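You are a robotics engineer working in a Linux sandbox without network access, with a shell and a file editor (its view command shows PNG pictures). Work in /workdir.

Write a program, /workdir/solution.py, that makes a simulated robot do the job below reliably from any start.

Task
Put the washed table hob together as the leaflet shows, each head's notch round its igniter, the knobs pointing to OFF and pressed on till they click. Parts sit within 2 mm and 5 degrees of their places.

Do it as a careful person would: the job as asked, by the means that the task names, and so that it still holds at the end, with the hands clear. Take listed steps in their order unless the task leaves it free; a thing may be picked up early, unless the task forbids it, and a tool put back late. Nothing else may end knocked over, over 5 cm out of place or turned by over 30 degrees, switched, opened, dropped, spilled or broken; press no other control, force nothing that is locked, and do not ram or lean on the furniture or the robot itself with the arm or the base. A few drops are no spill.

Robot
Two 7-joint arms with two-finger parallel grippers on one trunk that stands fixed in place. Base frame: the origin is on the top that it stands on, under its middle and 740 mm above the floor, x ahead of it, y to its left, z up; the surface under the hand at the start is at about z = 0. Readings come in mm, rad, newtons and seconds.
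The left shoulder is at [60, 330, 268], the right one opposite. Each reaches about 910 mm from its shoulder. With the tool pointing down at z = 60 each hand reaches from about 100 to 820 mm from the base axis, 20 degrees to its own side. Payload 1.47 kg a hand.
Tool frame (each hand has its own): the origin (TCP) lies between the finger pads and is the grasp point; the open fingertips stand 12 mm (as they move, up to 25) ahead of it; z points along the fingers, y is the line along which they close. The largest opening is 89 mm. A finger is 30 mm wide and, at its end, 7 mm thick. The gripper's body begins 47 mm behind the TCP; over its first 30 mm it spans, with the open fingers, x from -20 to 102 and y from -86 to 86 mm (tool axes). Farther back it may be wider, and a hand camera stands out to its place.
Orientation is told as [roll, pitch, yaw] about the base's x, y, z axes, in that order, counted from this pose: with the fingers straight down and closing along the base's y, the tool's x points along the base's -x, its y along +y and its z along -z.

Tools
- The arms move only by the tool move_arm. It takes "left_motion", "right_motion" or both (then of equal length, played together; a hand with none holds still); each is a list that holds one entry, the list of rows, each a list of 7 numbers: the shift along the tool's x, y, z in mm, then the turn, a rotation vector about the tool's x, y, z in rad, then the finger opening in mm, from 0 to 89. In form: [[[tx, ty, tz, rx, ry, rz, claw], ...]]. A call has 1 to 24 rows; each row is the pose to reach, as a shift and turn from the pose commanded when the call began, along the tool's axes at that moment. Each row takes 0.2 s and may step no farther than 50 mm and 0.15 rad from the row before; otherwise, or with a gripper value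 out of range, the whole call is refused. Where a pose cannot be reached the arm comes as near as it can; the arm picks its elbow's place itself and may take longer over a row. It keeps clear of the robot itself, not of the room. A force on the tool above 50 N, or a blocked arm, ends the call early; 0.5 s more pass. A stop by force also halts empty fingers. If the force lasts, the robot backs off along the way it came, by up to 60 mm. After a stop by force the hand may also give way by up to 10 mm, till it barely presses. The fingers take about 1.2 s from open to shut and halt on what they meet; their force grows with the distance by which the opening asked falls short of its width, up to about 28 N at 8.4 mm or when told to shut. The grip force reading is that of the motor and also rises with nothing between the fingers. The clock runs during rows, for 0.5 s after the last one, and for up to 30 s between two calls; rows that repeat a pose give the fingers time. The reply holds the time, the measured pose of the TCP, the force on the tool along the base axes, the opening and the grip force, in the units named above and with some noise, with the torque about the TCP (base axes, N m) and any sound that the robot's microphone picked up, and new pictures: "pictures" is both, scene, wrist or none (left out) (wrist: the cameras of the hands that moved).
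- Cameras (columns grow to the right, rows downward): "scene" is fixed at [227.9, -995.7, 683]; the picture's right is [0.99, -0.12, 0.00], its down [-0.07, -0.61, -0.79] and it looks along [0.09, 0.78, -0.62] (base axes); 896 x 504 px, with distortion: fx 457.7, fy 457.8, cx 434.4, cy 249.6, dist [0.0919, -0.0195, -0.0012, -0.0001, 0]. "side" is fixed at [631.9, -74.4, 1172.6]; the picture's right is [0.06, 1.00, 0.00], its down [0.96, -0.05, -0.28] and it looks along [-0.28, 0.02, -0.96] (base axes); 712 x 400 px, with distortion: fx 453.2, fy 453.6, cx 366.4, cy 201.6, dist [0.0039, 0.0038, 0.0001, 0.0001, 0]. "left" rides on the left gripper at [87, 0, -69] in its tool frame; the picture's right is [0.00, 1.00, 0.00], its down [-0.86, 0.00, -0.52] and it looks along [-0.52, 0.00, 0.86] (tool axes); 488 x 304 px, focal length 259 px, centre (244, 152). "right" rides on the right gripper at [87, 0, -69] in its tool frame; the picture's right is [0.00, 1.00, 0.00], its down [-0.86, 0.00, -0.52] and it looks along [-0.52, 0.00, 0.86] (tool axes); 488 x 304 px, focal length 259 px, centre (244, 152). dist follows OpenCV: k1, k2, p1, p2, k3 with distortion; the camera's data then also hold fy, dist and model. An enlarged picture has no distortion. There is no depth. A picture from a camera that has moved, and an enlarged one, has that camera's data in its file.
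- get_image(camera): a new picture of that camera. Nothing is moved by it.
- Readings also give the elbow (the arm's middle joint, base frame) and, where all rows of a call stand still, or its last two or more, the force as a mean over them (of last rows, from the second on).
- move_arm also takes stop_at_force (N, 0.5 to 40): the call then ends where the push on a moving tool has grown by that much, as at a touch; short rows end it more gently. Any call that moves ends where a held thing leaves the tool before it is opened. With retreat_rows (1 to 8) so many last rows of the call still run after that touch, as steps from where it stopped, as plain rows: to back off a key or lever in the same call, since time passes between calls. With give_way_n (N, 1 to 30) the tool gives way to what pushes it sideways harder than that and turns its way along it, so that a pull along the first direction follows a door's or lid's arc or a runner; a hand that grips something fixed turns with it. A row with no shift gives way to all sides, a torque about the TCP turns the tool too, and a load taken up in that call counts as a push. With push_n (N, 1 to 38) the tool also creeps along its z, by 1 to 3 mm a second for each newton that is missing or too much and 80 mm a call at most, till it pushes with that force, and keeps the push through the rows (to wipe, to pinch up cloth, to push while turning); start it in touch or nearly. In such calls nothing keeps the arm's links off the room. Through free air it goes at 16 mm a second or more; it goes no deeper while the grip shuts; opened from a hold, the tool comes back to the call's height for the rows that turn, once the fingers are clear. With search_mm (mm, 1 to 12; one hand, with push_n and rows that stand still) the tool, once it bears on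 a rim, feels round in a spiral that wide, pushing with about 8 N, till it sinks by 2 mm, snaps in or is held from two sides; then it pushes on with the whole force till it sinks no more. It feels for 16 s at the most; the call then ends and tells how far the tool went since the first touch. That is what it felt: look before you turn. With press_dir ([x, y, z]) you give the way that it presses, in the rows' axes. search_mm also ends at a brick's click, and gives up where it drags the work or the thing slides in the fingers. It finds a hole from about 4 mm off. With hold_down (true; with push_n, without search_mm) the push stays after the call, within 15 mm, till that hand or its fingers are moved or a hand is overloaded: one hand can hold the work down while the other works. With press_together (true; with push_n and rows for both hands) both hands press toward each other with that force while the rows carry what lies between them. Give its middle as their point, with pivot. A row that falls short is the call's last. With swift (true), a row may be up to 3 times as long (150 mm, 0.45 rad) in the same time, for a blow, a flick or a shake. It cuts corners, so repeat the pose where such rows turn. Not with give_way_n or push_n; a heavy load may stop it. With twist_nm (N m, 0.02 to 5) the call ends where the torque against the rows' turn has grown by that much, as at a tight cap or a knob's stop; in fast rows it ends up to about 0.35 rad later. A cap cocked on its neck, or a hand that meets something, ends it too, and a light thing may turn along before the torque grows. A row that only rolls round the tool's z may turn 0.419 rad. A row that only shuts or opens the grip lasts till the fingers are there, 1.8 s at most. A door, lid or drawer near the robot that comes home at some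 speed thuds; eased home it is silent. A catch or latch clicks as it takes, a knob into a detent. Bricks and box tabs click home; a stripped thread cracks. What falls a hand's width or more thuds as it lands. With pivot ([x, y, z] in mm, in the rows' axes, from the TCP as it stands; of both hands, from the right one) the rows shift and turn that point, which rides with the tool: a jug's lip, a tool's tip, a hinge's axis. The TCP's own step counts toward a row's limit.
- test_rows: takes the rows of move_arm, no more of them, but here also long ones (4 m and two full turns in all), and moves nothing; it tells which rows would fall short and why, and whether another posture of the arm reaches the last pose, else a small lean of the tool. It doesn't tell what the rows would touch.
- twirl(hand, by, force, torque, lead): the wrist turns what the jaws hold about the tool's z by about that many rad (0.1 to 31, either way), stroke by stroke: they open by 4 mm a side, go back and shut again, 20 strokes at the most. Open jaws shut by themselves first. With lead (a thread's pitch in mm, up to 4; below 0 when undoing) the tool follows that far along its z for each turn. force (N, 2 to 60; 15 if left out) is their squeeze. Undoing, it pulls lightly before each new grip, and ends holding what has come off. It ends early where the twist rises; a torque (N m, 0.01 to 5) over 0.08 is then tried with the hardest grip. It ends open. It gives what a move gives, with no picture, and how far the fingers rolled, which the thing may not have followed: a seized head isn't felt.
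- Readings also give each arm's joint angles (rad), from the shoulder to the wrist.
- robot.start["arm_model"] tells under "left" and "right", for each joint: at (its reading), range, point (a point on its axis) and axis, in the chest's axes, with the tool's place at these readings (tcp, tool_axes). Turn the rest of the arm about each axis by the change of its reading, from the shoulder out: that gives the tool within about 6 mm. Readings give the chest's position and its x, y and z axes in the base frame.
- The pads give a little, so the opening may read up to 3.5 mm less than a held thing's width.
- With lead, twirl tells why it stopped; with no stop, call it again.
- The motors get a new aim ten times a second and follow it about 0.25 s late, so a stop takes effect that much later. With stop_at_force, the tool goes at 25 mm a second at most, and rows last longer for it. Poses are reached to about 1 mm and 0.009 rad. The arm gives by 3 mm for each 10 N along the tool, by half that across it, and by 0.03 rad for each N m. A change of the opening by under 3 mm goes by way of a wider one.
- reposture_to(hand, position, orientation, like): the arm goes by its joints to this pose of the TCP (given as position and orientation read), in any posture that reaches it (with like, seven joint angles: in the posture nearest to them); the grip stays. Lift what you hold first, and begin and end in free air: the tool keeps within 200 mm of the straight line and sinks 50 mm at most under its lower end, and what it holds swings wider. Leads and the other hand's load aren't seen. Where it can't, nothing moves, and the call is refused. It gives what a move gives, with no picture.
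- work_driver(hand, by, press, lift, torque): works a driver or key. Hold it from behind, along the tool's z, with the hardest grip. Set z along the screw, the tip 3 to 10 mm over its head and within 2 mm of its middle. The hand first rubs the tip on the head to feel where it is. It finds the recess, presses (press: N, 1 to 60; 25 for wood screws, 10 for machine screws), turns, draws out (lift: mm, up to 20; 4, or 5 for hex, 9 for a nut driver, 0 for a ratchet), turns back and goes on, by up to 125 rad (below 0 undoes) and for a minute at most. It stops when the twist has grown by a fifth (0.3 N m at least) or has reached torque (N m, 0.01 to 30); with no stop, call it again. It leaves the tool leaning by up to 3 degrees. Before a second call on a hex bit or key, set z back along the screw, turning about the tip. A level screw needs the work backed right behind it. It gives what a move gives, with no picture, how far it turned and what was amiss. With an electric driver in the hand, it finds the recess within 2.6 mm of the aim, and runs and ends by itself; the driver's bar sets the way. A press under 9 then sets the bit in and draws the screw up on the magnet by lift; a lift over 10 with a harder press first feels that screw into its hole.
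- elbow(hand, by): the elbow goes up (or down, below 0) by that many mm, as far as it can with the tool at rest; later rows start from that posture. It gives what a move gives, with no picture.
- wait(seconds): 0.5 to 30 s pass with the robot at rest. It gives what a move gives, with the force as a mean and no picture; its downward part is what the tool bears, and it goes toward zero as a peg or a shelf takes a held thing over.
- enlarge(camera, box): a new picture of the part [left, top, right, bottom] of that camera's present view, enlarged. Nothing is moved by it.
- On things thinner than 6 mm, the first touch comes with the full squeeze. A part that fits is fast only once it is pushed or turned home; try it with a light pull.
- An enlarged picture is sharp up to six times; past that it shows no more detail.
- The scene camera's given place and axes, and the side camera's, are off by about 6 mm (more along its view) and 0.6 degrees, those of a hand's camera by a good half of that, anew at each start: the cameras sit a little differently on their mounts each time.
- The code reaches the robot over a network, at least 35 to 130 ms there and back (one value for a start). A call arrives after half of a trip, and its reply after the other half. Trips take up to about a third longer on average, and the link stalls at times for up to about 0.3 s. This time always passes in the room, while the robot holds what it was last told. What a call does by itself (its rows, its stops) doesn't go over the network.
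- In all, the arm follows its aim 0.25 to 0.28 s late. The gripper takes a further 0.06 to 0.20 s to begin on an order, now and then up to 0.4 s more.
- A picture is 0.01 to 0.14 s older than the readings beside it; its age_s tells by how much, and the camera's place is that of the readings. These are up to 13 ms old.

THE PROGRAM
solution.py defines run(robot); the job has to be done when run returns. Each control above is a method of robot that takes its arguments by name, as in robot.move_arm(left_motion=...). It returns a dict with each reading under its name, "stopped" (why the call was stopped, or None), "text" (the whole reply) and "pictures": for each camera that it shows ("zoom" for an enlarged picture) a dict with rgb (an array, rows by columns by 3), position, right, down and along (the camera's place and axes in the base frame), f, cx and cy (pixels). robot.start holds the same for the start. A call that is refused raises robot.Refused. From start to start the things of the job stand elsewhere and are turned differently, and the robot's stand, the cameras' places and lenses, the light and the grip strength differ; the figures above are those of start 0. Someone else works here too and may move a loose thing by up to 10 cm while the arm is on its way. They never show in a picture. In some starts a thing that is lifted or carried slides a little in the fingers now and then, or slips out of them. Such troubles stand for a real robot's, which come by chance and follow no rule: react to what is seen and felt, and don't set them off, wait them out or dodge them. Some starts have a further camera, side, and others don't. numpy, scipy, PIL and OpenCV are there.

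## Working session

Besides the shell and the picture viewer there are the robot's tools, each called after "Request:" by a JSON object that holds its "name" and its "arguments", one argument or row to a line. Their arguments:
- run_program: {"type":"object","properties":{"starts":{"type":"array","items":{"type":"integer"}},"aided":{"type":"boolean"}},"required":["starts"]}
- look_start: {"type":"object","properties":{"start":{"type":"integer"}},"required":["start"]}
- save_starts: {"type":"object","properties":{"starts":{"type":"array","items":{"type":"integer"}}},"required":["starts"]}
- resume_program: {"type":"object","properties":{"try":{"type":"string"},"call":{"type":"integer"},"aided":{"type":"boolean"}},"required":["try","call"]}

Start 0 reads:
time_s: 0.0
left_position: [368.7, 131.7, 315.7]
left_orientation: [0.0, 0.0, 0.0]
left_wrist_force: [0.5, -0.3, -0.6]
left_wrist_torque: [-0.02, 0.02, -0.02]
left_width: 88.8
left_grip_force: 0.0
left_joint angles: [1.068, -0.421, -0.405, 2.162, -0.166, 1.372, -2.414]
left_elbow: [40.8, 406.4, 555.3]
right_position: [351.3, -173.0, 334.5]
right_orientation: [0.0, 0.0, 0.0]
right_wrist_force: [-0.2, -0.6, 0.1]
right_wrist_torque: [-0.02, 0.02, 0.0]
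right_width: 88.9
right_grip_force: 0.2
right_joint angles: [1.079, -0.567, -0.431, 2.199, -0.227, 1.47, -2.41]
right_elbow: [24.2, -442.2, 540.0]
chest position: [0.1, 0.1, 268.0]
chest axes: [[1.0, 0.0, 0.0], [0.0, 1.0, 0.0], [0.0, 0.0, 1.0]]
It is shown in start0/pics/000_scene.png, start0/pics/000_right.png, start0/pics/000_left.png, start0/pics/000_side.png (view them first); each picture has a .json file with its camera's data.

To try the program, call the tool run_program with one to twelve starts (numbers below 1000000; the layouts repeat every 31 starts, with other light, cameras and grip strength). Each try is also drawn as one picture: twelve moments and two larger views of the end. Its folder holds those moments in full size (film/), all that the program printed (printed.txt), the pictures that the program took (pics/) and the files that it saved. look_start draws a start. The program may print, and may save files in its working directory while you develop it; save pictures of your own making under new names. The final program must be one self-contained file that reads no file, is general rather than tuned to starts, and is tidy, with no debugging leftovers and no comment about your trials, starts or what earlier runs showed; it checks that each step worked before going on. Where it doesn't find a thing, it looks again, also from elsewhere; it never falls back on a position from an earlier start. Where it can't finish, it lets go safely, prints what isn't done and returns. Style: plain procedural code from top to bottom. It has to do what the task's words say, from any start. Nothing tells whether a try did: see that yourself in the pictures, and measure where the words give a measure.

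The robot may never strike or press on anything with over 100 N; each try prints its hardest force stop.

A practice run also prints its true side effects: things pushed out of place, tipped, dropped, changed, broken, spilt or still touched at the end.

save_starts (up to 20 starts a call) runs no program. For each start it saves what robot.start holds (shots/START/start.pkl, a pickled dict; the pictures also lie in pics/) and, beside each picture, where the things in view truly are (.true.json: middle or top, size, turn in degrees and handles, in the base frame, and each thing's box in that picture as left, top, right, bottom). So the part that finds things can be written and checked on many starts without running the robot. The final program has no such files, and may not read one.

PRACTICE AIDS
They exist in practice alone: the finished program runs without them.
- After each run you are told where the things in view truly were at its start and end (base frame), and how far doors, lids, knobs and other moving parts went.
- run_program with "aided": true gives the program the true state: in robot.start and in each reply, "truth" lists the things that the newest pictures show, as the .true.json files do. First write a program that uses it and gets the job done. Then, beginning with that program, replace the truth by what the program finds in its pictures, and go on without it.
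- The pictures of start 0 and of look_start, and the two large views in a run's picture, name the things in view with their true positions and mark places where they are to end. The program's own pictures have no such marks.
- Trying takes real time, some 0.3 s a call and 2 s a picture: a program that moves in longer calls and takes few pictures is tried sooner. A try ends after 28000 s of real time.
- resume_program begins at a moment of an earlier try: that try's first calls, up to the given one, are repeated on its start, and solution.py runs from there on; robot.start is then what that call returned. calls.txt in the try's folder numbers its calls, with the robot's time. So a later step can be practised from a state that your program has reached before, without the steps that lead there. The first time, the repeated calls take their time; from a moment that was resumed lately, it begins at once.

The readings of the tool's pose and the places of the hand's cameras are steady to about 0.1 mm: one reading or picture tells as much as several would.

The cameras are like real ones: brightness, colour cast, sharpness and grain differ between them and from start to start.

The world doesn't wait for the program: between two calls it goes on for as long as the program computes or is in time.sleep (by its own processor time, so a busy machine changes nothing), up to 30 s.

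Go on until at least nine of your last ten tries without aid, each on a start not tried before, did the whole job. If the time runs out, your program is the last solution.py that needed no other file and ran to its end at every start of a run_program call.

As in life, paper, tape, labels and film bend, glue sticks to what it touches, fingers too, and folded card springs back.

```bash
cd /workdir; ls -laR . | head -50; nproc; free -g; python3 -c "import cv2, scipy, numpy; print(cv2.__version__, scipy.__version__, numpy.__version__)"; pip list 2>/dev/null
```

```text
.:
total 16
drwxr-xr-x  4 agent agent 4096 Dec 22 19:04 .
drwxr-xr-x 22 root  root  4096 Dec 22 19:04 ..
drwxr-xr-x  2 agent agent 4096 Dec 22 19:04 pics
drwxr-xr-x  3 agent agent 4096 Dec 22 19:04 start0

./pics:
total 8
drwxr-xr-x 2 agent agent 4096 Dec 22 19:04 .
drwxr-xr-x 4 agent agent 4096 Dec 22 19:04 ..

./start0:
total 12
drwxr-xr-x 3 agent agent 4096 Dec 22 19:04 .
drwxr-xr-x 4 agent agent 4096 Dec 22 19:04 ..
drwxr-xr-x 2 agent agent 4096 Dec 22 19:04 pics

./start0/pics:
total 1288
drwxr-xr-x 2 agent agent   4096 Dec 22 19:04 .
drwxr-xr-x 3 agent agent   4096 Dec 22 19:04 ..
-rw-r--r-- 1 agent agent    192 Jan  1  1970 000_left.json
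-rw-r--r-- 1 agent agent 179414 Jan  1  1970 000_left.png
-rw-r--r-- 1 agent agent    193 Jan  1  1970 000_right.json
-rw-r--r-- 1 agent agent 201465 Jan  1  1970 000_right.png
-rw-r--r-- 1 agent agent    274 Jan  1  1970 000_scene.json
-rw-r--r-- 1 agent agent 536379 Jan  1  1970 000_scene.png
-rw-r--r-- 1 agent agent    272 Jan  1  1970 000_side.json
-rw-r--r-- 1 agent agent 372007 Jan  1  1970 000_side.png
2
               total        used        free      shared  buff/cache   available
Mem:               3           0           3           0           0           3
Swap:              0           0           0
4.12.0 1.16.1 2.3.5
```

View /workdir/start0/pics/000_scene.png

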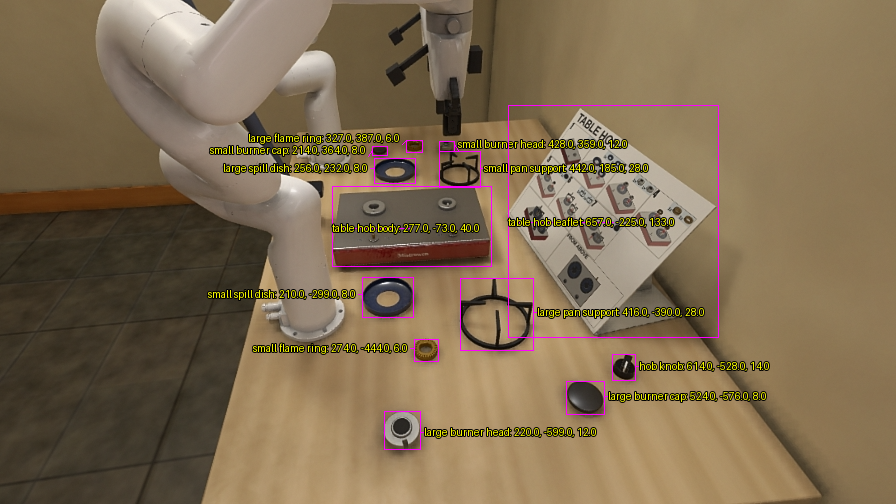

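View /workdir/start0/pics/000_side.png

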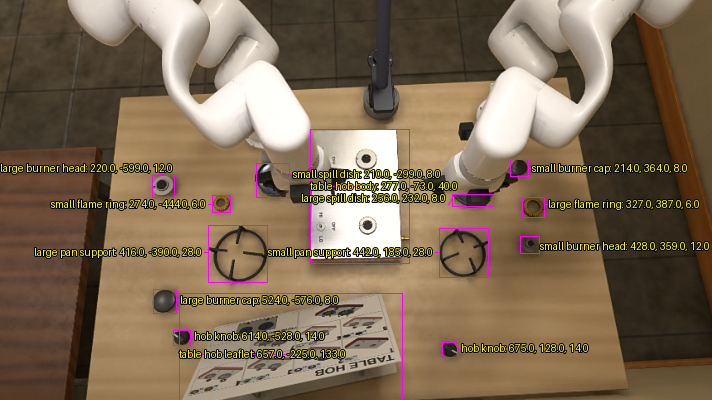

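View /workdir/start0/pics/000_left.png

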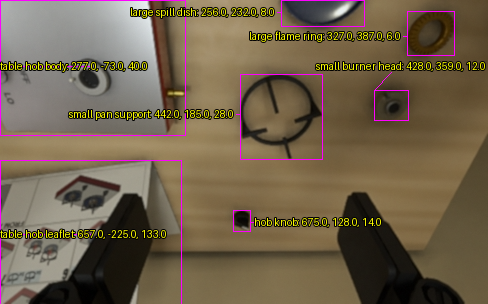

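View /workdir/start0/pics/000_right.png

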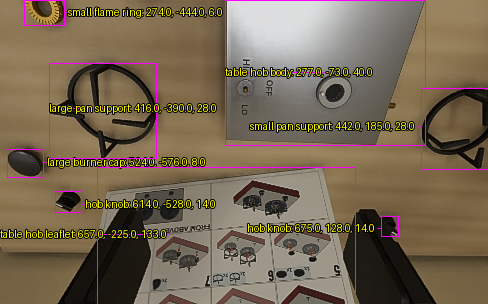

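Request:
{"name": "save_starts", "arguments": {
  "starts": [0,1,2,3,4,5,6,7,8,9,10,11,12,13,14,15,16,17,18,19]
}}

```text
shots/0: start.pkl, pics/000_scene.true.json, pics/000_right.true.json, pics/000_left.true.json, pics/000_side.true.json
shots/1: start.pkl, pics/000_scene.true.json, pics/000_right.true.json, pics/000_left.true.json, pics/000_side.true.json
shots/2: start.pkl, pics/000_scene.true.json, pics/000_right.true.json, pics/000_left.true.json, pics/000_side.true.json
shots/3: start.pkl, pics/000_scene.true.json, pics/000_right.true.json, pics/000_left.true.json, pics/000_side.true.json
shots/4: start.pkl, pics/000_scene.true.json, pics/000_right.true.json, pics/000_left.true.json, pics/000_side.true.json
shots/5: start.pkl, pics/000_scene.true.json, pics/000_right.true.json, pics/000_left.true.json, pics/000_side.true.json
shots/6: start.pkl, pics/000_scene.true.json, pics/000_right.true.json, pics/000_left.true.json, pics/000_side.true.json
shots/7: start.pkl, pics/000_scene.true.json, pics/000_right.true.json, pics/000_left.true.json, pics/000_side.true.json
shots/8: start.pkl, pics/000_scene.true.json, pics/000_right.true.json, pics/000_left.true.json, pics/000_side.true.json
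shots/9: start.pkl, pics/000_scene.true.json, pics/000_right.true.json, pics/000_left.true.json, pics/000_side.true.json
shots/10: start.pkl, pics/000_scene.true.json, pics/000_right.true.json, pics/000_left.true.json, pics/000_side.true.json
shots/11: start.pkl, pics/000_scene.true.json, pics/000_right.true.json, pics/000_left.true.json, pics/000_side.true.json
shots/12: start.pkl, pics/000_scene.true.json, pics/000_right.true.json, pics/000_left.true.json, pics/000_side.true.json
shots/13: start.pkl, pics/000_scene.true.json, pics/000_right.true.json, pics/000_left.true.json, pics/000_side.true.json
shots/14: start.pkl, pics/000_scene.true.json, pics/000_right.true.json, pics/000_left.true.json, pics/000_side.true.json
shots/15: start.pkl, pics/000_scene.true.json, pics/000_right.true.json, pics/000_left.true.json, pics/000_side.true.json
shots/16: start.pkl, pics/000_scene.true.json, pics/000_right.true.json, pics/000_left.true.json, pics/000_side.true.json
shots/17: start.pkl, pics/000_scene.true.json, pics/000_right.true.json, pics/000_left.true.json, pics/000_side.true.json
shots/18: start.pkl, pics/000_scene.true.json, pics/000_right.true.json, pics/000_left.true.json, pics/000_side.true.json
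shots/19: start.pkl, pics/000_scene.true.json, pics/000_right.true.json, pics/000_left.true.json, pics/000_side.true.json
```

```bash
cd /workdir; cat start0/pics/*.json; ls -R shots | head -40
```

```text
{"position": [281.6, 131.9, 384.9], "right": [0.0007, 1.0, 0.0009], "down": [0.8568, -0.0011, 0.5156], "along": [0.5156, 0.0003, -0.8568], "f": 258.7, "cx": 244.0, "cy": 152.0, "age_s": 0.103}{"position": [263.9, -172.7, 403.6], "right": [0.0006, 1.0, 0.0007], "down": [0.8568, -0.0009, 0.5156], "along": [0.5156, 0.0003, -0.8568], "f": 258.7, "cx": 244.0, "cy": 152.0, "age_s": 0.109}{"position": [227.9, -995.7, 683.0], "right": [0.993, -0.1184, 0.0], "down": [-0.0731, -0.6126, -0.787], "along": [0.0932, 0.7815, -0.6169], "f": 457.7, "cx": 434.4, "cy": 249.6, "fy": 457.8, "dist": [0.0919, -0.0195, -0.0012, -0.0001, 0], "model": "radial", "age_s": 0.101}{"position": [631.9, -74.4, 1172.6], "right": [0.0555, 0.9985, 0.0], "down": [0.9581, -0.0532, -0.2813], "along": [-0.2809, 0.0156, -0.9596], "f": 453.2, "cx": 366.4, "cy": 201.6, "fy": 453.6, "dist": [0.0039, 0.0038, 0.0001, 0.0001, 0], "model": "radial", "age_s": 0.099}shots:
0
1
10
11
12
13
14
15
16
17
18
19
2
3
4
5
6
7
8
9

shots/0:
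pics
start.pkl

shots/0/pics:
000_left.json
000_left.png
000_left.true.json
000_right.json
000_right.png
000_right.true.json
000_scene.json
000_scene.png
000_scene.true.json
000_side.json
000_side.png
000_side.true.json
```

```bash
cd /workdir; cat shots/0/pics/000_scene.true.json; echo; python3 -c "
import pickle
s=pickle.load(open('shots/0/start.pkl','rb'))
for k,v in s.items():
    if k=='pictures':
        for c,p in v.items(): print(c,{kk:(vv if kk!='rgb' else vv.shape) for kk,vv in p.items()})
    else: print(k,repr(v))
"
```

```text
{"time_s": 0.0, "things": [{"name": "table hob body", "centre": [277.0, -73.0, 40.0], "size": [350.0, 252.0, 80.0], "yaw": -2.0, "tilt": 0, "foot_top_z": [0.0, 80.0], "box": [332, 186, 491, 266]}, {"name": "large spill dish", "centre": [256.0, 232.0, 8.0], "size": [122.0, 122.0, 15.0], "yaw": 64.0, "tilt": 0, "foot_top_z": [0.0, 15.0], "box": [374, 158, 415, 183]}, {"name": "large burner head", "centre": [220.0, -599.0, 12.0], "size": [56.0, 55.0, 24.0], "yaw": 9.0, "tilt": 0, "foot_top_z": [0.0, 24.0], "box": [384, 411, 420, 449]}, {"name": "large flame ring", "centre": [327.0, 387.0, 6.0], "size": [54.0, 54.0, 12.0], "yaw": 126.0, "tilt": 0, "foot_top_z": [0.0, 12.0], "box": [406, 140, 422, 152]}, {"name": "large burner cap", "centre": [524.0, -576.0, 8.0], "size": [56.0, 56.0, 15.0], "yaw": 88.0, "tilt": 0, "foot_top_z": [0.0, 15.0], "box": [566, 381, 604, 414]}, {"name": "large pan support", "centre": [416.0, -390.0, 28.0], "size": [136.0, 136.0, 56.0], "yaw": -54.0, "tilt": 0, "foot_top_z": [0.0, 56.0], "box": [460, 278, 533, 350]}, {"name": "small spill dish", "centre": [210.0, -299.0, 8.0], "size": [104.0, 104.0, 15.0], "yaw": 7.0, "tilt": 0, "foot_top_z": [0.0, 15.0], "box": [362, 277, 413, 317]}, {"name": "small burner head",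 "centre": [428.0, 359.0, 12.0], "size": [45.0, 44.0, 24.0], "yaw": -54.0, "tilt": 0, "foot_top_z": [0.0, 24.0], "box": [439, 141, 454, 151]}, {"name": "small flame ring", "centre": [274.0, -444.0, 6.0], "size": [43.0, 43.0, 12.0], "yaw": 66.0, "tilt": 0, "foot_top_z": [0.0, 12.0], "box": [414, 339, 438, 361]}, {"name": "small burner cap", "centre": [214.0, 364.0, 8.0], "size": [45.0, 45.0, 15.0], "yaw": 88.0, "tilt": 0, "foot_top_z": [0.0, 15.0], "box": [372, 146, 387, 155]}, {"name": "small pan support", "centre": [442.0, 185.0, 28.0], "size": [118.0, 118.0, 56.0], "yaw": -117.0, "tilt": 0, "foot_top_z": [0.0, 56.0], "box": [439, 151, 480, 187]}, {"name": "hob knob", "centre": [675.0, 128.0, 14.0], "size": [36.0, 36.0, 28.0], "yaw": -32.0, "tilt": 0, "foot_top_z": [0.0, 28.0]}, {"name": "hob knob", "centre": [614.0, -528.0, 14.0], "size": [36.0, 36.0, 28.0], "yaw": 142.0, "tilt": 0, "foot_top_z": [0.0, 28.0], "box": [612, 354, 635, 380]}, {"name": "table hob leaflet", "centre": [657.0, -225.0, 133.0], "size": [420.0, 193.0, 265.0], "yaw": -82.0, "tilt": 0, "foot_top_z": [0.0, 265.0], "box": [508, 105, 718, 337]}]}
stopped None
text 'time_s: 0.0\nleft_position: [368.7, 131.7, 315.7]\nleft_orientation: [0.0, 0.0, 0.0]\nleft_wrist_force: [0.5, -0.3, -0.6]\nleft_wrist_torque: [-0.02, 0.02, -0.02]\nleft_width: 88.8\nleft_grip_force: 0.0\nleft_joint angles: [1.068, -0.421, -0.405, 2.162, -0.166, 1.372, -2.414]\nleft_elbow: [40.8, 406.4, 555.3]\nright_position: [351.3, -173.0, 334.5]\nright_orientation: [0.0, 0.0, 0.0]\nright_wrist_force: [-0.2, -0.6, 0.1]\nright_wrist_torque: [-0.02, 0.02, 0.0]\nright_width: 88.9\nright_grip_force: 0.2\nright_joint angles: [1.079, -0.567, -0.431, 2.199, -0.227, 1.47, -2.41]\nright_elbow: [24.2, -442.2, 540.0]\nchest position: [0.1, 0.1, 268.0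]\nchest axes: [[1.0, 0.0, 0.0], [0.0, 1.0, 0.0], [0.0, 0.0, 1.0]]'
time_s 0.0
left_position [368.7, 131.7, 315.7]
left_orientation [0.0, 0.0, 0.0]
left_wrist_force [0.5, -0.3, -0.6]
left_wrist_torque [-0.02, 0.02, -0.02]
left_width 88.8
left_grip_force 0.0
left_joint angles [1.068, -0.421, -0.405, 2.162, -0.166, 1.372, -2.414]
left_elbow [40.8, 406.4, 555.3]
right_position [351.3, -173.0, 334.5]
right_orientation [0.0, 0.0, 0.0]
right_wrist_force [-0.2, -0.6, 0.1]
right_wrist_torque [-0.02, 0.02, 0.0]
right_width 88.9
right_grip_force 0.2
right_joint angles [1.079, -0.567, -0.431, 2.199, -0.227, 1.47, -2.41]
right_elbow [24.2, -442.2, 540.0]
chest position [0.1, 0.1, 268.0]
chest axes [[1.0, 0.0, 0.0], [0.0, 1.0, 0.0], [0.0, 0.0, 1.0]]
scene {'position': array([ 227.9, -995.7,  683. ]), 'right': array([ 0.993 , -0.1184,  0.    ]), 'down': array([-0.0731, -0.6126, -0.787 ]), 'along': array([ 0.0932,  0.7815, -0.6169]), 'f': 457.7, 'cx': 434.4, 'cy': 249.6, 'fy': 457.8, 'dist': array([ 0.0919, -0.0195, -0.0012, -0.0001,  0.    ]), 'model': 'radial', 'age_s': 0.101, 'rgb': (504, 896, 3)}
right {'position': array([ 263.9, -172.7,  403.6]), 'right': array([6.e-04, 1.e+00, 7.e-04]), 'down': array([ 0.8568, -0.0009,  0.5156]), 'along': array([ 5.156e-01,  3.000e-04, -8.568e-01]), 'f': 258.7, 'cx': 244.0, 'cy': 152.0, 'age_s': 0.109, 'rgb': (304, 488, 3)}
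left {'position': array([281.6, 131.9, 384.9]), 'right': array([7.e-04, 1.e+00, 9.e-04]), 'down': array([ 0.8568, -0.0011,  0.5156]), 'along': array([ 5.156e-01,  3.000e-04, -8.568e-01]), 'f': 258.7, 'cx': 244.0, 'cy': 152.0, 'age_s': 0.103, 'rgb': (304, 488, 3)}
side {'position': array([ 631.9,  -74.4, 1172.6]), 'right': array([0.0555, 0.9985, 0.    ]), 'down': array([ 0.9581, -0.0532, -0.2813]), 'along': array([-0.2809,  0.0156, -0.9596]), 'f': 453.2, 'cx': 366.4, 'cy': 201.6, 'fy': 453.6, 'dist': array([0.0039, 0.0038, 0.0001, 0.0001, 0.    ]), 'model': 'radial', 'age_s': 0.099, 'rgb': (400, 712, 3)}
arm_model {'left': {'at': [1.06884, -0.42115, -0.40561, 2.16316, -0.16528, 1.37165, -2.41327], 'range': [[-3.05433, 3.05433], [-2.02458, 2.05949], [-3.05433, 3.05433], [-0.05236, 3.15905], [-3.05433, 3.05433], [-1.65806, 3.10669], [-3.05433, 3.05433]], 'point': [[60.0, 330.0, 0.0], [60.0, 330.0, 0.0], [2.4, 435.0, 267.4], [41.7, 406.4, 287.2], [312.0, 182.4, 294.3], [312.0, 182.4, 294.3], [368.7, 131.8, 197.3]], 'axis': [[0.0, 0.0, -1.0], [0.8766, 0.4812, 0.0], [0.1967, -0.3584, -0.9126], [0.6323, 0.7578, -0.1613], [-0.7315, 0.6525, 0.1979], [0.6656, 0.7463, 0.0], [0.0, 0.0, 1.0]], 'slides': [False, False, False, False, False, False, False], 'tcp': [368.7, 131.8, 47.5], 'tool_axes': [[-1.0, 0.0, 0.0001], [0.0, 1.0, 0.0], [0.0, 0.0, -1.0]]}, 'right': {'at': [1.07809, -0.56758, -0.43075, 2.19981, -0.22777, 1.46957, -2.4096], 'range': [[-3.05433, 3.05433], [-2.02458, 2.05949], [-3.05433, 3.05433], [-0.05236, 3.15905], [-3.05433, 3.05433], [-1.65806, 3.10669], [-3.05433, 3.05433]], 'point': [[60.0, -330.0, 0.0], [60.0, -330.0, 0.0], [-14.5, -468.8, 247.1], [23.8, -443.7, 272.7], [294.7, -223.9, 313.2], [294.7, -223.9, 313.2], [351.2, -173.1, 216.2]], 'axis': [[0.0, 0.0, 1.0],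 [-0.881, 0.473, 0.0], [-0.2543, -0.4736, 0.8432], [-0.6341, 0.74, 0.2244], [0.7401, 0.6648, -0.1011], [-0.6683, 0.7439, -0.0002], [0.0001, -0.0002, -1.0]], 'slides': [False, False, False, False, False, False, False], 'tcp': [351.3, -173.1, 66.4], 'tool_axes': [[-1.0, 0.0001, -0.0001], [0.0001, 1.0, -0.0002], [0.0001, -0.0002, -1.0]]}}
```

Request:
{"name": "save_starts", "arguments": {
  "starts": [20,21,22,23,24,25,26,27,28,29,30]
}}

```text
shots/20: start.pkl, pics/000_scene.true.json, pics/000_right.true.json, pics/000_left.true.json, pics/000_side.true.json
shots/21: start.pkl, pics/000_scene.true.json, pics/000_right.true.json, pics/000_left.true.json, pics/000_side.true.json
shots/22: start.pkl, pics/000_scene.true.json, pics/000_right.true.json, pics/000_left.true.json, pics/000_side.true.json
shots/23: start.pkl, pics/000_scene.true.json, pics/000_right.true.json, pics/000_left.true.json, pics/000_side.true.json
shots/24: start.pkl, pics/000_scene.true.json, pics/000_right.true.json, pics/000_left.true.json, pics/000_side.true.json
shots/25: start.pkl, pics/000_scene.true.json, pics/000_right.true.json, pics/000_left.true.json, pics/000_side.true.json
shots/26: start.pkl, pics/000_scene.true.json, pics/000_right.true.json, pics/000_left.true.json, pics/000_side.true.json
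shots/27: start.pkl, pics/000_scene.true.json, pics/000_right.true.json, pics/000_left.true.json, pics/000_side.true.json
shots/28: start.pkl, pics/000_scene.true.json, pics/000_right.true.json, pics/000_left.true.json, pics/000_side.true.json
shots/29: start.pkl, pics/000_scene.true.json, pics/000_right.true.json, pics/000_left.true.json, pics/000_side.true.json
shots/30: start.pkl, pics/000_scene.true.json, pics/000_right.true.json, pics/000_left.true.json, pics/000_side.true.json
```

```bash
cd /workdir; mkdir -p dev view; cat > dev/tab.py <<'E'
import json,glob,pickle,numpy as np
for s in range(31):
    th={}
    st=pickle.load(open(f'shots/{s}/start.pkl','rb'))
    d=json.load(open(f'shots/{s}/pics/000_scene.true.json'))
    print('==',s,list(st['pictures'].keys()),st['left_position'],st['right_position'],st['chest position'], st['pictures']['scene']['position'], len(d['things']))
    print('   ', ' | '.join(f"{t['name'].replace('table ','').replace('large','L').replace('small','S').replace('burner ','').replace('spill ','').replace('flame ','').replace('pan ','')} {t['centre'][0]:.0f},{t['centre'][1]:.0f} y{t['yaw']:.0f} s{t['size'][0]:.0f}" + (f" T{t['tilt']}" if t['tilt'] else '') for t in d['things']))
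E
python3 dev/tab.py
```

```text
== 0 ['scene', 'right', 'left', 'side'] [368.7, 131.7, 315.7] [351.3, -173.0, 334.5] [0.1, 0.1, 268.0] [ 227.9 -995.7  683. ] 14
    hob body 277,-73 y-2 s350 | L dish 256,232 y64 s122 | L head 220,-599 y9 s56 | L ring 327,387 y126 s54 | L cap 524,-576 y88 s56 | L support 416,-390 y-54 s136 | S dish 210,-299 y7 s104 | S head 428,359 y-54 s45 | S ring 274,-444 y66 s43 | S cap 214,364 y88 s45 | S support 442,185 y-117 s118 | hob knob 675,128 y-32 s36 | hob knob 614,-528 y142 s36 | hob leaflet 657,-225 y-82 s420
== 1 ['scene', 'right', 'left', 'side'] [318.8, -33.6, 376.1] [68.4, -730.4, 376.1] [-0.1, 0.0, 268.0] [ 545.6 -798.8 1004.1] 13
    hob body 294,-200 y-90 s350 | L dish 196,91 y-66 s122 | L head 143,-657 y5 s56 | L ring 569,190 y-164 s54 | L cap 441,-704 y81 s56 | L support 388,-477 y-65 s136 | S dish 169,-460 y-111 s104 | S head 481,-153 y-54 s45 | S ring 349,-648 y-112 s43 | S cap 372,211 y-128 s45 | S support 405,70 y-119 s118 | hob knob 7,114 y77 s36 | hob knob 54,-522 y79 s36
== 2 ['scene', 'right', 'left', 'side'] [437.8, 150.2, 295.2] [411.4, -211.5, 300.6] [-0.1, 0.1, 268.1] [  310.6 -1065.9   719.2] 14
    hob body 340,-108 y-91 s350 | L dish 189,162 y-75 s122 | L head 543,-446 y-63 s56 | L ring 382,387 y-95 s54 | L cap 195,-611 y-163 s56 | L support 435,-607 y169 s136 | S dish 373,-367 y89 s104 | S head 322,266 y-126 s45 | S ring 217,-349 y171 s43 | S cap 187,339 y66 s45 | S support 506,232 y7 s118 | hob knob 272,404 y-175 s36 | hob knob 534,-349 y173 s36 | hob leaflet 625,-75 y-91 s420
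== 3 ['scene', 'right', 'left', 'side'] [399.9, 233.1, 343.2] [446.3, -122.5, 271.4] [-0.1, -0.1, 268.0] [623.9 814.9 913.7] 14
    hob body 256,119 y1 s350 | L dish 205,446 y-36 s122 | L head 140,-87 y56 s56 | L ring 379,495 y-143 s54 | L cap 316,-387 y17 s56 | L support 487,-232 y-110 s136 | S dish 245,-226 y68 s104 | S head 192,572 y0 s45 | S ring 78,-243 y110 s43 | S cap 470,334 y17 s45 | S support 564,583 y-65 s118 | hob knob 513,422 y-12 s36 | hob knob 540,-378 y-113 s36 | hob leaflet 633,109 y-88 s420
== 4 ['scene', 'right', 'left', 'side'] [385.7, 67.9, 293.2] [256.6, -678.9, 283.6] [0.1, -0.1, 268.1] [ 622.1 -741.1  950.5] 14
    hob body 297,-127 y-4 s350 | L dish 195,103 y-106 s122 | L head 251,-496 y-20 s56 | L ring 167,299 y-161 s54 | L cap 597,-463 y-16 s56 | L support 458,-430 y-93 s136 | S dish 237,-362 y-173 s104 | S head 538,139 y156 s45 | S ring 395,-593 y-24 s43 | S cap 497,306 y131 s45 | S support 378,114 y-139 s118 | hob knob 306,360 y-78 s36 | hob knob 488,-597 y-36 s36 | hob leaflet 679,-150 y-90 s420
== 5 ['scene', 'right', 'left', 'side'] [354.2, 166.8, 334.4] [341.1, -192.0, 364.4] [-0.1, 0.0, 268.0] [  469.  -1087.8  1127. ] 14
    hob body 312,-35 y-172 s350 | L dish 251,229 y-86 s122 | L head 233,-419 y155 s56 | L ring 388,474 y-108 s54 | L cap 624,-328 y64 s56 | L support 383,-344 y-67 s136 | S dish 197,-296 y88 s104 | S head 194,340 y-32 s45 | S ring 409,-578 y-55 s43 | S cap 100,181 y-105 s45 | S support 480,283 y73 s118 | hob knob 359,324 y45 s36 | hob knob 537,-379 y-149 s36 | hob leaflet 627,-25 y-93 s420
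== 6 ['scene', 'right', 'left', 'side'] [431.2, 473.9, 292.6] [462.7, 9.7, 268.0] [-0.0, 0.2, 268.0] [ 475.  1444.7  862.6] 14
    hob body 344,250 y-90 s350 | L dish 75,491 y105 s122 | L head 455,-162 y13 s56 | L ring 251,737 y146 s54 | L cap 582,-149 y76 s56 | L support 455,-24 y-91 s136 | S dish 300,-51 y-172 s104 | S head 422,740 y-111 s45 | S ring 105,-38 y-160 s43 | S cap 603,632 y-158 s45 | S support 416,544 y-101 s118 | hob knob 588,553 y119 s36 | hob knob 264,-222 y-119 s36 | hob leaflet 662,246 y-85 s420
== 7 ['scene', 'right', 'left', 'side'] [500.6, -8.1, 288.5] [186.2, -710.2, 306.0] [0.2, 0.0, 268.0] [ 609.2 -944.6  894.8] 14
    hob body 344,-250 y-90 s350 | L dish 163,48 y-80 s122 | L head 423,-698 y41 s56 | L ring 322,179 y-53 s54 | L cap 604,-525 y115 s56 | L support 409,-574 y-90 s136 | S dish 127,-541 y57 s104 | S head 624,22 y97 s45 | S ring 196,-726 y3 s43 | S cap 155,195 y146 s45 | S support 439,28 y-97 s118 | hob knob 441,139 y-4 s36 | hob knob 542,-723 y101 s36 | hob leaflet 649,-248 y-90 s420
== 8 ['scene', 'right', 'left', 'side'] [461.5, 34.4, 345.1] [338.9, -315.3, 360.6] [-0.1, 0.0, 268.1] [359.7 681.1 825.8] 14
    hob body 344,-150 y-90 s350 | L dish 213,122 y-91 s122 | L head 619,-552 y154 s56 | L ring 374,319 y-117 s54 | L cap 153,-506 y-36 s56 | L support 438,-427 y-65 s136 | S dish 279,-442 y1 s104 | S head 533,290 y-143 s45 | S ring 249,-569 y-7 s43 | S cap 260,329 y-120 s45 | S support 471,145 y-117 s118 | hob knob 112,229 y49 s36 | hob knob 463,-600 y148 s36 | hob leaflet 656,-174 y-92 s420
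== 9 ['scene', 'right', 'left', 'side'] [388.0, 53.6, 313.9] [344.1, -187.2, 334.6] [-0.0, 0.1, 267.9] [  59.5 -768.5 1045.6] 14
    hob body 269,-77 y-179 s350 | L dish 288,194 y-56 s122 | L head 176,-543 y43 s56 | L ring 300,421 y-22 s54 | L cap 404,-587 y69 s56 | L support 476,-392 y-65 s136 | S dish 280,-318 y-100 s104 | S head 530,63 y-12 s45 | S ring 136,-430 y-144 s43 | S cap 50,220 y-149 s45 | S support 483,184 y-114 s118 | hob knob 456,409 y45 s36 | hob knob 609,-545 y82 s36 | hob leaflet 687,-86 y-89 s420
== 10 ['scene', 'right', 'left', 'side'] [498.5, -29.1, 292.2] [391.5, -540.6, 318.0] [-0.1, -0.0, 268.0] [381.8 715.3 681.2] 14
    hob body 294,-150 y-90 s350 | L dish 168,118 y-3 s122 | L head 543,-477 y-79 s56 | L ring 334,198 y-158 s54 | L cap 477,-623 y-105 s56 | L support 393,-412 y88 s136 | S dish 226,-409 y-102 s104 | S head 373,289 y-18 s45 | S ring 204,-622 y-146 s43 | S cap 243,233 y146 s45 | S support 490,149 y86 s118 | hob knob 473,258 y80 s36 | hob knob 335,-623 y156 s36 | hob leaflet 601,-203 y-88 s420
== 11 ['scene', 'right', 'left', 'side'] [375.0, 552.1, 323.1] [385.8, 68.0, 309.2] [-0.0, 0.0, 267.9] [653.3 894.9 843.6] 14
    hob body 354,225 y10 s350 | L dish 134,497 y117 s122 | L head 303,-307 y159 s56 | L ring 305,468 y-78 s54 | L cap 585,-294 y-174 s56 | L support 442,-145 y-68 s136 | S dish 204,-71 y-41 s104 | S head 564,620 y150 s45 | S ring 300,-219 y108 s43 | S cap 316,541 y-92 s45 | S support 472,467 y99 s118 | hob knob 633,413 y175 s36 | hob knob 356,29 y-109 s36 | hob leaflet 662,81 y-90 s420
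== 12 ['scene', 'right', 'left', 'side'] [405.8, 292.6, 311.4] [381.0, -90.0, 360.4] [0.0, -0.1, 268.0] [ 113.2 -934.3  686.8] 14
    hob body 269,-67 y-178 s350 | L dish 199,195 y28 s122 | L head 337,-567 y-155 s56 | L ring 370,337 y100 s54 | L cap 434,-482 y141 s56 | L support 404,-335 y-80 s136 | S dish 236,-281 y84 s104 | S head 496,301 y-180 s45 | S ring 119,-409 y-163 s43 | S cap 380,479 y93 s45 | S support 463,170 y-123 s118 | hob knob 608,322 y-9 s36 | hob knob 506,21 y-5 s36 | hob leaflet 666,32 y-87 s420
== 13 ['scene', 'right', 'left', 'side'] [385.4, -69.6, 312.8] [186.6, -709.9, 287.8] [0.0, 0.0, 267.9] [ 571.8 -959.7  871.3] 14
    hob body 344,-250 y-90 s350 | L dish 271,23 y-66 s122 | L head 378,-731 y-20 s56 | L ring 599,40 y-98 s54 | L cap 649,-522 y152 s56 | L support 450,-552 y-82 s136 | S dish 159,-682 y-118 s104 | S head 482,288 y124 s45 | S ring 147,-549 y-45 s43 | S cap 14,-137 y-161 s45 | S support 446,23 y-117 s118 | hob knob 191,145 y159 s36 | hob knob 517,-280 y107 s36 | hob leaflet 660,-221 y-89 s420
== 14 ['scene', 'right', 'left', 'side'] [318.8, 32.2, 376.1] [115.2, -726.9, 298.6] [0.0, 0.1, 267.8] [  338.6 -1098.5   704.4] 13
    hob body 344,-150 y-90 s350 | L dish 123,121 y75 s122 | L head 111,-557 y-47 s56 | L ring 631,155 y-146 s54 | L cap 452,-396 y-75 s56 | L support 495,-591 y-170 s136 | S dish 292,-453 y-104 s104 | S head 450,278 y-33 s45 | S ring 160,-402 y86 s43 | S cap 358,341 y-52 s45 | S support 424,146 y110 s118 | hob knob 242,100 y-172 s36 | hob knob 371,-675 y-107 s36
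== 15 ['scene', 'right', 'left', 'side'] [462.6, -10.7, 322.3] [350.6, -301.7, 361.6] [-0.1, 0.1, 268.1] [408.7 687.7 707.1] 14
    hob body 307,-164 y-175 s350 | L dish 174,180 y56 s122 | L head 329,-586 y-81 s56 | L ring 426,311 y-14 s54 | L cap 449,-581 y3 s56 | L support 463,-417 y-91 s136 | S dish 213,-406 y-138 s104 | S head 544,295 y-11 s45 | S ring 210,-639 y78 s43 | S cap 166,35 y-82 s45 | S support 367,164 y-78 s118 | hob knob 688,122 y-156 s36 | hob knob 637,-416 y23 s36 | hob leaflet 686,-151 y-90 s420
== 16 ['scene', 'right', 'left', 'side'] [444.6, 361.8, 340.7] [318.7, -32.6, 367.9] [-0.0, -0.1, 267.9] [ 423.1 -758.3  735.2] 14
    hob body 309,78 y-3 s350 | L dish 216,328 y-76 s122 | L head 283,-298 y167 s56 | L ring 326,547 y-53 s54 | L cap 703,-272 y-90 s56 | L support 422,-222 y-15 s136 | S dish 240,-160 y92 s104 | S head 452,512 y-128 s45 | S ring 568,-295 y137 s43 | S cap 617,478 y-78 s45 | S support 489,346 y-115 s118 | hob knob 263,467 y-84 s36 | hob knob 126,-223 y-68 s36 | hob leaflet 686,78 y-91 s420
== 17 ['scene', 'right', 'left', 'side'] [492.8, -15.1, 286.6] [358.0, -487.4, 376.2] [-0.0, 0.0, 267.9] [ 615.3 -633.9  978.9] 14
    hob body 344,-100 y-90 s350 | L dish 274,174 y-79 s122 | L head 440,-519 y-86 s56 | L ring 327,337 y80 s54 | L cap 679,-370 y14 s56 | L support 433,-387 y-178 s136 | S dish 231,-434 y73 s104 | S head 301,408 y178 s45 | S ring 341,-538 y104 s43 | S cap 87,132 y21 s45 | S support 464,206 y-100 s118 | hob knob 581,261 y144 s36 | hob knob 239,-584 y-173 s36 | hob leaflet 656,-45 y-87 s420
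== 18 ['scene', 'right', 'left', 'side'] [367.8, 281.0, 354.3] [493.8, -74.5, 347.8] [0.1, -0.1, 268.1] [  361.5 -1211.4   971.8] 14
    hob body 344,0 y-90 s350 | L dish 288,270 y-65 s122 | L head 215,-376 y-54 s56 | L ring 478,416 y168 s54 | L cap 416,-478 y173 s56 | L support 626,-378 y-141 s136 | S dish 141,-210 y101 s104 | S head 116,143 y30 s45 | S ring 363,-293 y104 s43 | S cap 336,490 y101 s45 | S support 451,279 y-102 s118 | hob knob 526,168 y-173 s36 | hob knob 371,-374 y79 s36 | hob leaflet 662,10 y-89 s420
== 19 ['scene', 'right', 'left', 'side'] [328.1, 213.7, 375.9] [371.8, -123.4, 327.7] [0.0, -0.1, 268.0] [ 531.1 -802.5  733.8] 14
    hob body 344,50 y-90 s350 | L dish 228,490 y76 s122 | L head 168,-253 y143 s56 | L ring 113,232 y14 s54 | L cap 336,-399 y-163 s56 | L support 466,-226 y-68 s136 | S dish 289,-240 y-103 s104 | S head 627,279 y-158 s45 | S ring 173,-337 y160 s43 | S cap 349,500 y124 s45 | S support 393,335 y-107 s118 | hob knob 555,357 y157 s36 | hob knob 571,-392 y-139 s36 | hob leaflet 691,-26 y-90 s420
== 20 ['scene', 'right', 'left', 'side'] [354.6, 297.4, 341.8] [380.8, -91.0, 286.5] [-0.2, -0.1, 268.1] [  96.1 -876.2  718.4] 14
    hob body 345,63 y179 s350 | L dish 250,316 y-32 s122 | L head 249,-301 y149 s56 | L ring 35,161 y-149 s54 | L cap 581,-381 y-177 s56 | L support 438,-272 y-49 s136 | S dish 155,-145 y-78 s104 | S head 612,340 y-16 s45 | S ring 429,-418 y-135 s43 | S cap 436,538 y-60 s45 | S support 446,298 y-121 s118 | hob knob 531,538 y-40 s36 | hob knob 639,-204 y34 s36 | hob leaflet 665,72 y-86 s420
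== 21 ['scene', 'right', 'left', 'side'] [453.6, 469.5, 374.2] [462.4, 15.8, 291.7] [0.1, -0.0, 267.9] [602.8 817.9 935.3] 14
    hob body 344,250 y-90 s350 | L dish 278,558 y-91 s122 | L head 347,-265 y74 s56 | L ring 594,549 y-10 s54 | L cap 499,-168 y-89 s56 | L support 421,-24 y-72 s136 | S dish 137,88 y-16 s104 | S head 476,675 y77 s45 | S ring 170,-136 y97 s43 | S cap 94,491 y18 s45 | S support 440,523 y-116 s118 | hob knob 511,315 y-45 s36 | hob knob 691,-103 y-147 s36 | hob leaflet 667,261 y-87 s420
== 22 ['scene', 'right', 'left', 'side'] [377.2, 518.0, 347.3] [462.7, -7.2, 342.7] [0.1, -0.1, 267.8] [ 479.4 -786.6  877.4] 14
    hob body 308,68 y-175 s350 | L dish 210,313 y58 s122 | L head 214,-363 y-25 s56 | L ring 342,558 y107 s54 | L cap 609,-418 y-174 s56 | L support 323,-194 y-95 s136 | S dish 111,-158 y-88 s104 | S head 435,482 y-99 s45 | S ring 453,-377 y-100 s43 | S cap 133,504 y-74 s45 | S support 437,359 y-12 s118 | hob knob 554,390 y-122 s36 | hob knob 454,-238 y-72 s36 | hob leaflet 675,13 y-89 s420
== 23 ['scene', 'right', 'left', 'side'] [389.2, 250.6, 333.2] [387.6, -55.1, 345.4] [0.1, -0.2, 268.0] [460.6 877.4 788. ] 14
    hob body 344,50 y-90 s350 | L dish 212,337 y-97 s122 | L head 562,-379 y-68 s56 | L ring 399,464 y-32 s54 | L cap 548,-271 y80 s56 | L support 415,-218 y-86 s136 | S dish 123,-174 y98 s104 | S head 174,500 y-175 s45 | S ring 451,-341 y43 s43 | S cap 396,552 y165 s45 | S support 579,393 y53 s118 | hob knob 501,551 y87 s36 | hob knob 442,-460 y-35 s36 | hob leaflet 672,63 y-86 s420
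== 24 ['scene', 'right', 'left', 'side'] [388.3, 539.9, 282.2] [385.2, 70.3, 362.4] [-0.1, -0.0, 268.0] [ 406.7  806.8 1061.9] 14
    hob body 334,166 y-179 s350 | L dish 217,423 y74 s122 | L head 313,-329 y134 s56 | L ring 77,560 y86 s54 | L cap 531,-353 y-67 s56 | L support 450,-143 y-67 s136 | S dish 274,-50 y17 s104 | S head 188,550 y32 s45 | S ring 230,-290 y116 s43 | S cap 413,633 y-47 s45 | S support 416,408 y105 s118 | hob knob 536,557 y12 s36 | hob knob 318,-237 y-46 s36 | hob leaflet 642,221 y-93 s420
== 25 ['scene', 'right', 'left', 'side'] [385.3, -69.8, 306.8] [346.7, -538.8, 336.3] [0.1, -0.0, 268.0] [420.5 940.7 956.8] 14
    hob body 294,-200 y-90 s350 | L dish 169,81 y-37 s122 | L head 266,-652 y-91 s56 | L ring 261,259 y13 s54 | L cap 552,-597 y-89 s56 | L support 388,-477 y-65 s136 | S dish 195,-489 y-133 s104 | S head 621,69 y-151 s45 | S ring 493,-670 y176 s43 | S cap 95,222 y43 s45 | S support 387,93 y-110 s118 | hob knob 493,234 y-65 s36 | hob knob 527,-502 y-169 s36 | hob leaflet 599,-228 y-91 s420
== 26 ['scene', 'right', 'left', 'side'] [352.3, 371.9, 327.6] [390.2, -33.4, 304.0] [-0.0, 0.1, 268.0] [659.5 624.7 989.8] 14
    hob body 344,50 y-90 s350 | L dish 188,311 y-89 s122 | L head 190,-430 y-8 s56 | L ring 288,580 y-87 s54 | L cap 537,-371 y-42 s56 | L support 454,-244 y-92 s136 | S dish 166,-207 y-89 s104 | S head 241,459 y-116 s45 | S ring 41,-146 y-120 s43 | S cap 435,553 y-50 s45 | S support 445,363 y-116 s118 | hob knob 637,336 y-36 s36 | hob knob 301,-339 y4 s36 | hob leaflet 685,54 y-91 s420
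== 27 ['scene', 'right', 'left', 'side'] [410.7, 496.8, 304.3] [462.9, 6.7, 350.6] [0.2, -0.1, 267.9] [ 298.1 -633.2  678.8] 14
    hob body 344,250 y-90 s350 | L dish 183,545 y117 s122 | L head 117,93 y11 s56 | L ring 383,711 y20 s54 | L cap 146,-54 y80 s56 | L support 438,-27 y-65 s136 | S dish 282,-40 y-117 s104 | S head 612,502 y158 s45 | S ring 622,-51 y10 s43 | S cap 159,703 y-112 s45 | S support 420,539 y-111 s118 | hob knob 627,600 y15 s36 | hob knob 419,-175 y4 s36 | hob leaflet 667,230 y-95 s420
== 28 ['scene', 'right', 'left', 'side'] [380.4, 533.7, 346.2] [385.2, 69.8, 359.6] [-0.1, -0.1, 268.1] [  563.  -1268.6  1368.1] 14
    hob body 272,103 y-10 s350 | L dish 373,373 y-156 s122 | L head 520,-273 y8 s56 | L ring 190,392 y179 s54 | L cap 529,-367 y-106 s56 | L support 370,-173 y-64 s136 | S dish 75,-171 y153 s104 | S head 200,312 y-47 s45 | S ring 380,-334 y123 s43 | S cap 237,560 y29 s45 | S support 452,577 y92 s118 | hob knob 567,320 y-122 s36 | hob knob 201,-285 y-26 s36 | hob leaflet 622,59 y-92 s420
== 29 ['scene', 'right', 'left', 'side'] [387.2, 59.5, 314.2] [363.3, -286.9, 338.1] [0.1, -0.1, 268.0] [  586.1 -1664.2  1146.7] 14
    hob body 344,-100 y-90 s350 | L dish 285,172 y-64 s122 | L head 500,-381 y-12 s56 | L ring 304,326 y0 s54 | L cap 359,-489 y-64 s56 | L support 534,-559 y23 s136 | S dish 187,-368 y-102 s104 | S head 605,270 y-18 s45 | S ring 79,-457 y68 s43 | S cap 197,301 y-90 s45 | S support 443,172 y-119 s118 | hob knob 582,185 y-164 s36 | hob knob 169,-579 y51 s36 | hob leaflet 668,-79 y-92 s420
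== 30 ['scene', 'right', 'left', 'side'] [389.2, -44.1, 313.8] [68.3, -730.5, 347.2] [0.0, -0.1, 267.9] [ 286.5 -901.6  939. ] 14
    hob body 294,-200 y-90 s350 | L dish 246,79 y-80 s122 | L head -4,-440 y37 s56 | L ring 216,268 y48 s54 | L cap 377,-666 y-161 s56 | L support 391,-483 y-70 s136 | S dish 233,-462 y-120 s104 | S head 405,223 y-40 s45 | S ring 256,-612 y19 s43 | S cap 84,186 y161 s45 | S support 401,87 y-121 s118 | hob knob 500,231 y169 s36 | hob knob 154,-589 y92 s36 | hob leaflet 619,-195 y-84 s420
```

```bash
cd /workdir; cat > dev/mont.py <<'E'
import sys,cv2,numpy as np
def mont(files,out,cols=2,scale=1.0):
    ims=[cv2.imread(f) if isinstance(f,str) else f for f in files]
    ims=[cv2.resize(i,None,fx=scale,fy=scale,interpolation=cv2.INTER_CUBIC if scale>1 else cv2.INTER_AREA) for i in ims]
    h=max(i.shape[0] for i in ims);w=max(i.shape[1] for i in ims)
    rows=(len(ims)+cols-1)//cols
    M=np.zeros((rows*h,cols*w,3),np.uint8)
    for k,i in enumerate(ims):
        M[(k//cols)*h:(k//cols)*h+i.shape[0],(k%cols)*w:(k%cols)*w+i.shape[1]]=i
    cv2.imwrite(out,M)
if __name__=='__main__':
    mont(sys.argv[4:],sys.argv[1],int(sys.argv[2]),float(sys.argv[3]))
E
python3 dev/mont.py view/a.png 2 1 shots/{1,2,3,6,13,29}/pics/000_scene.png
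```

```text
(no output)
```

View /workdir/view/a.png

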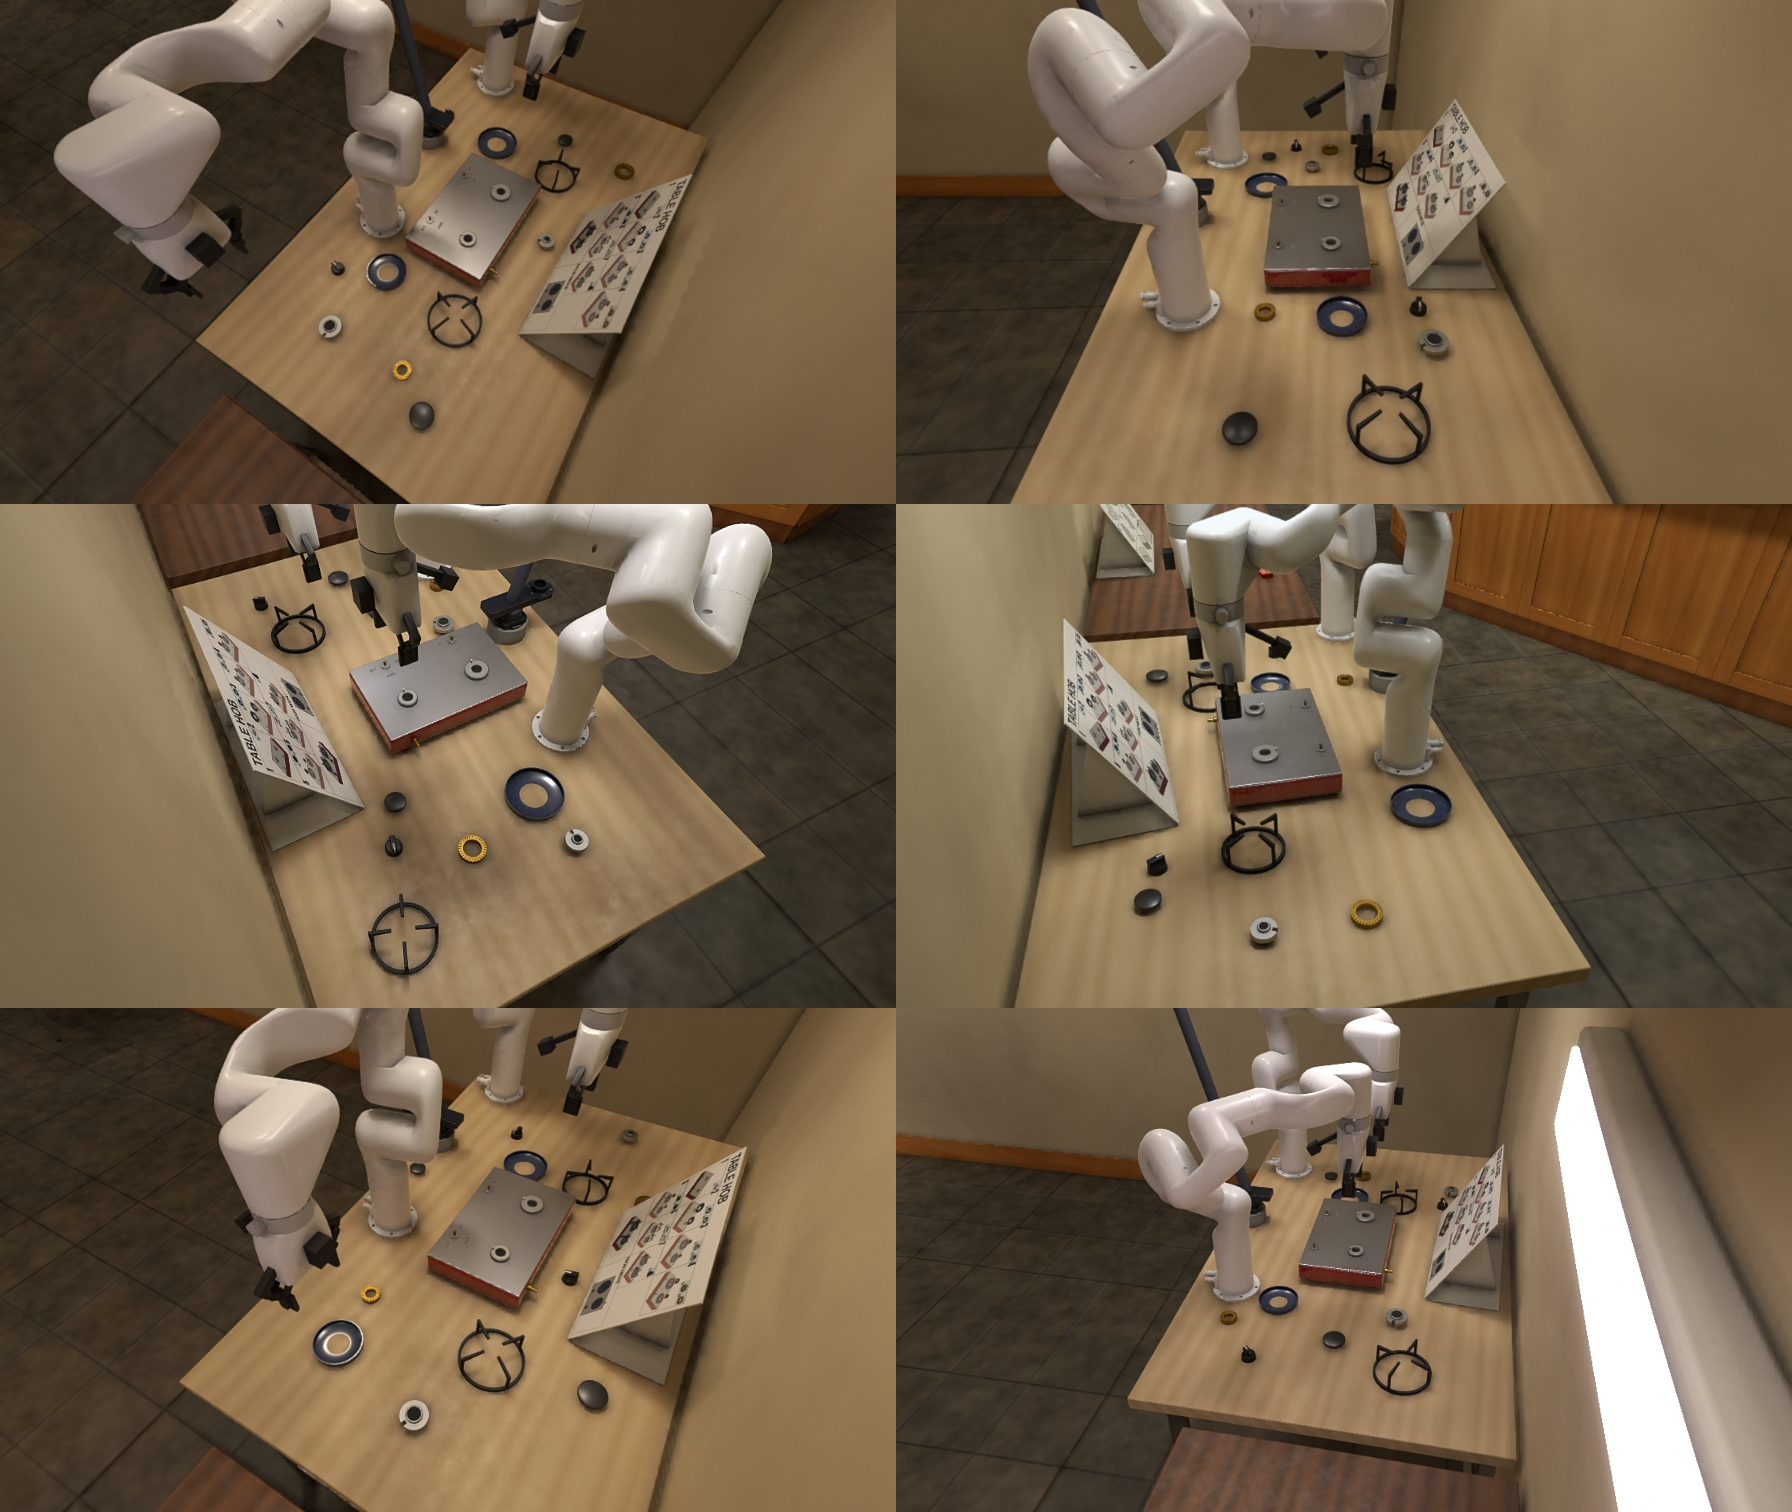

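Request:
{"name": "look_start", "arguments": {
  "start": 1
}}

```text
time_s: 0.0
left_position: [318.8, -33.6, 376.1]
left_orientation: [0.0, 0.0, 0.0]
left_wrist_force: [-0.4, -0.4, 0.2]
left_wrist_torque: [0.02, 0.03, 0.04]
left_width: 89.0
left_grip_force: 0.0
left_joint angles: [0.845, -0.098, 0.101, 1.724, 0.01, 1.515, -2.197]
left_elbow: [70.5, 306.4, 565.6]
right_position: [68.4, -730.4, 376.1]
right_orientation: [0.0, 0.0, 0.0]
right_wrist_force: [0.3, -0.3, 0.9]
right_wrist_torque: [-0.03, 0.01, -0.02]
right_width: 88.7
right_grip_force: 0.0
right_joint angles: [-1.384, -0.253, -0.14, 1.878, -0.035, 1.515, 1.625]
right_elbow: [44.4, -312.7, 564.5]
chest position: [-0.1, 0.0, 268.0]
chest axes: [[1.0, 0.0, 0.0], [0.0, 1.0, 0.0], [0.0, 0.0, 1.0]]
pictures: runs/003_start1/pics/000_scene.png, runs/003_start1/pics/000_right.png, runs/003_start1/pics/000_left.png, runs/003_start1/pics/000_side.png
```

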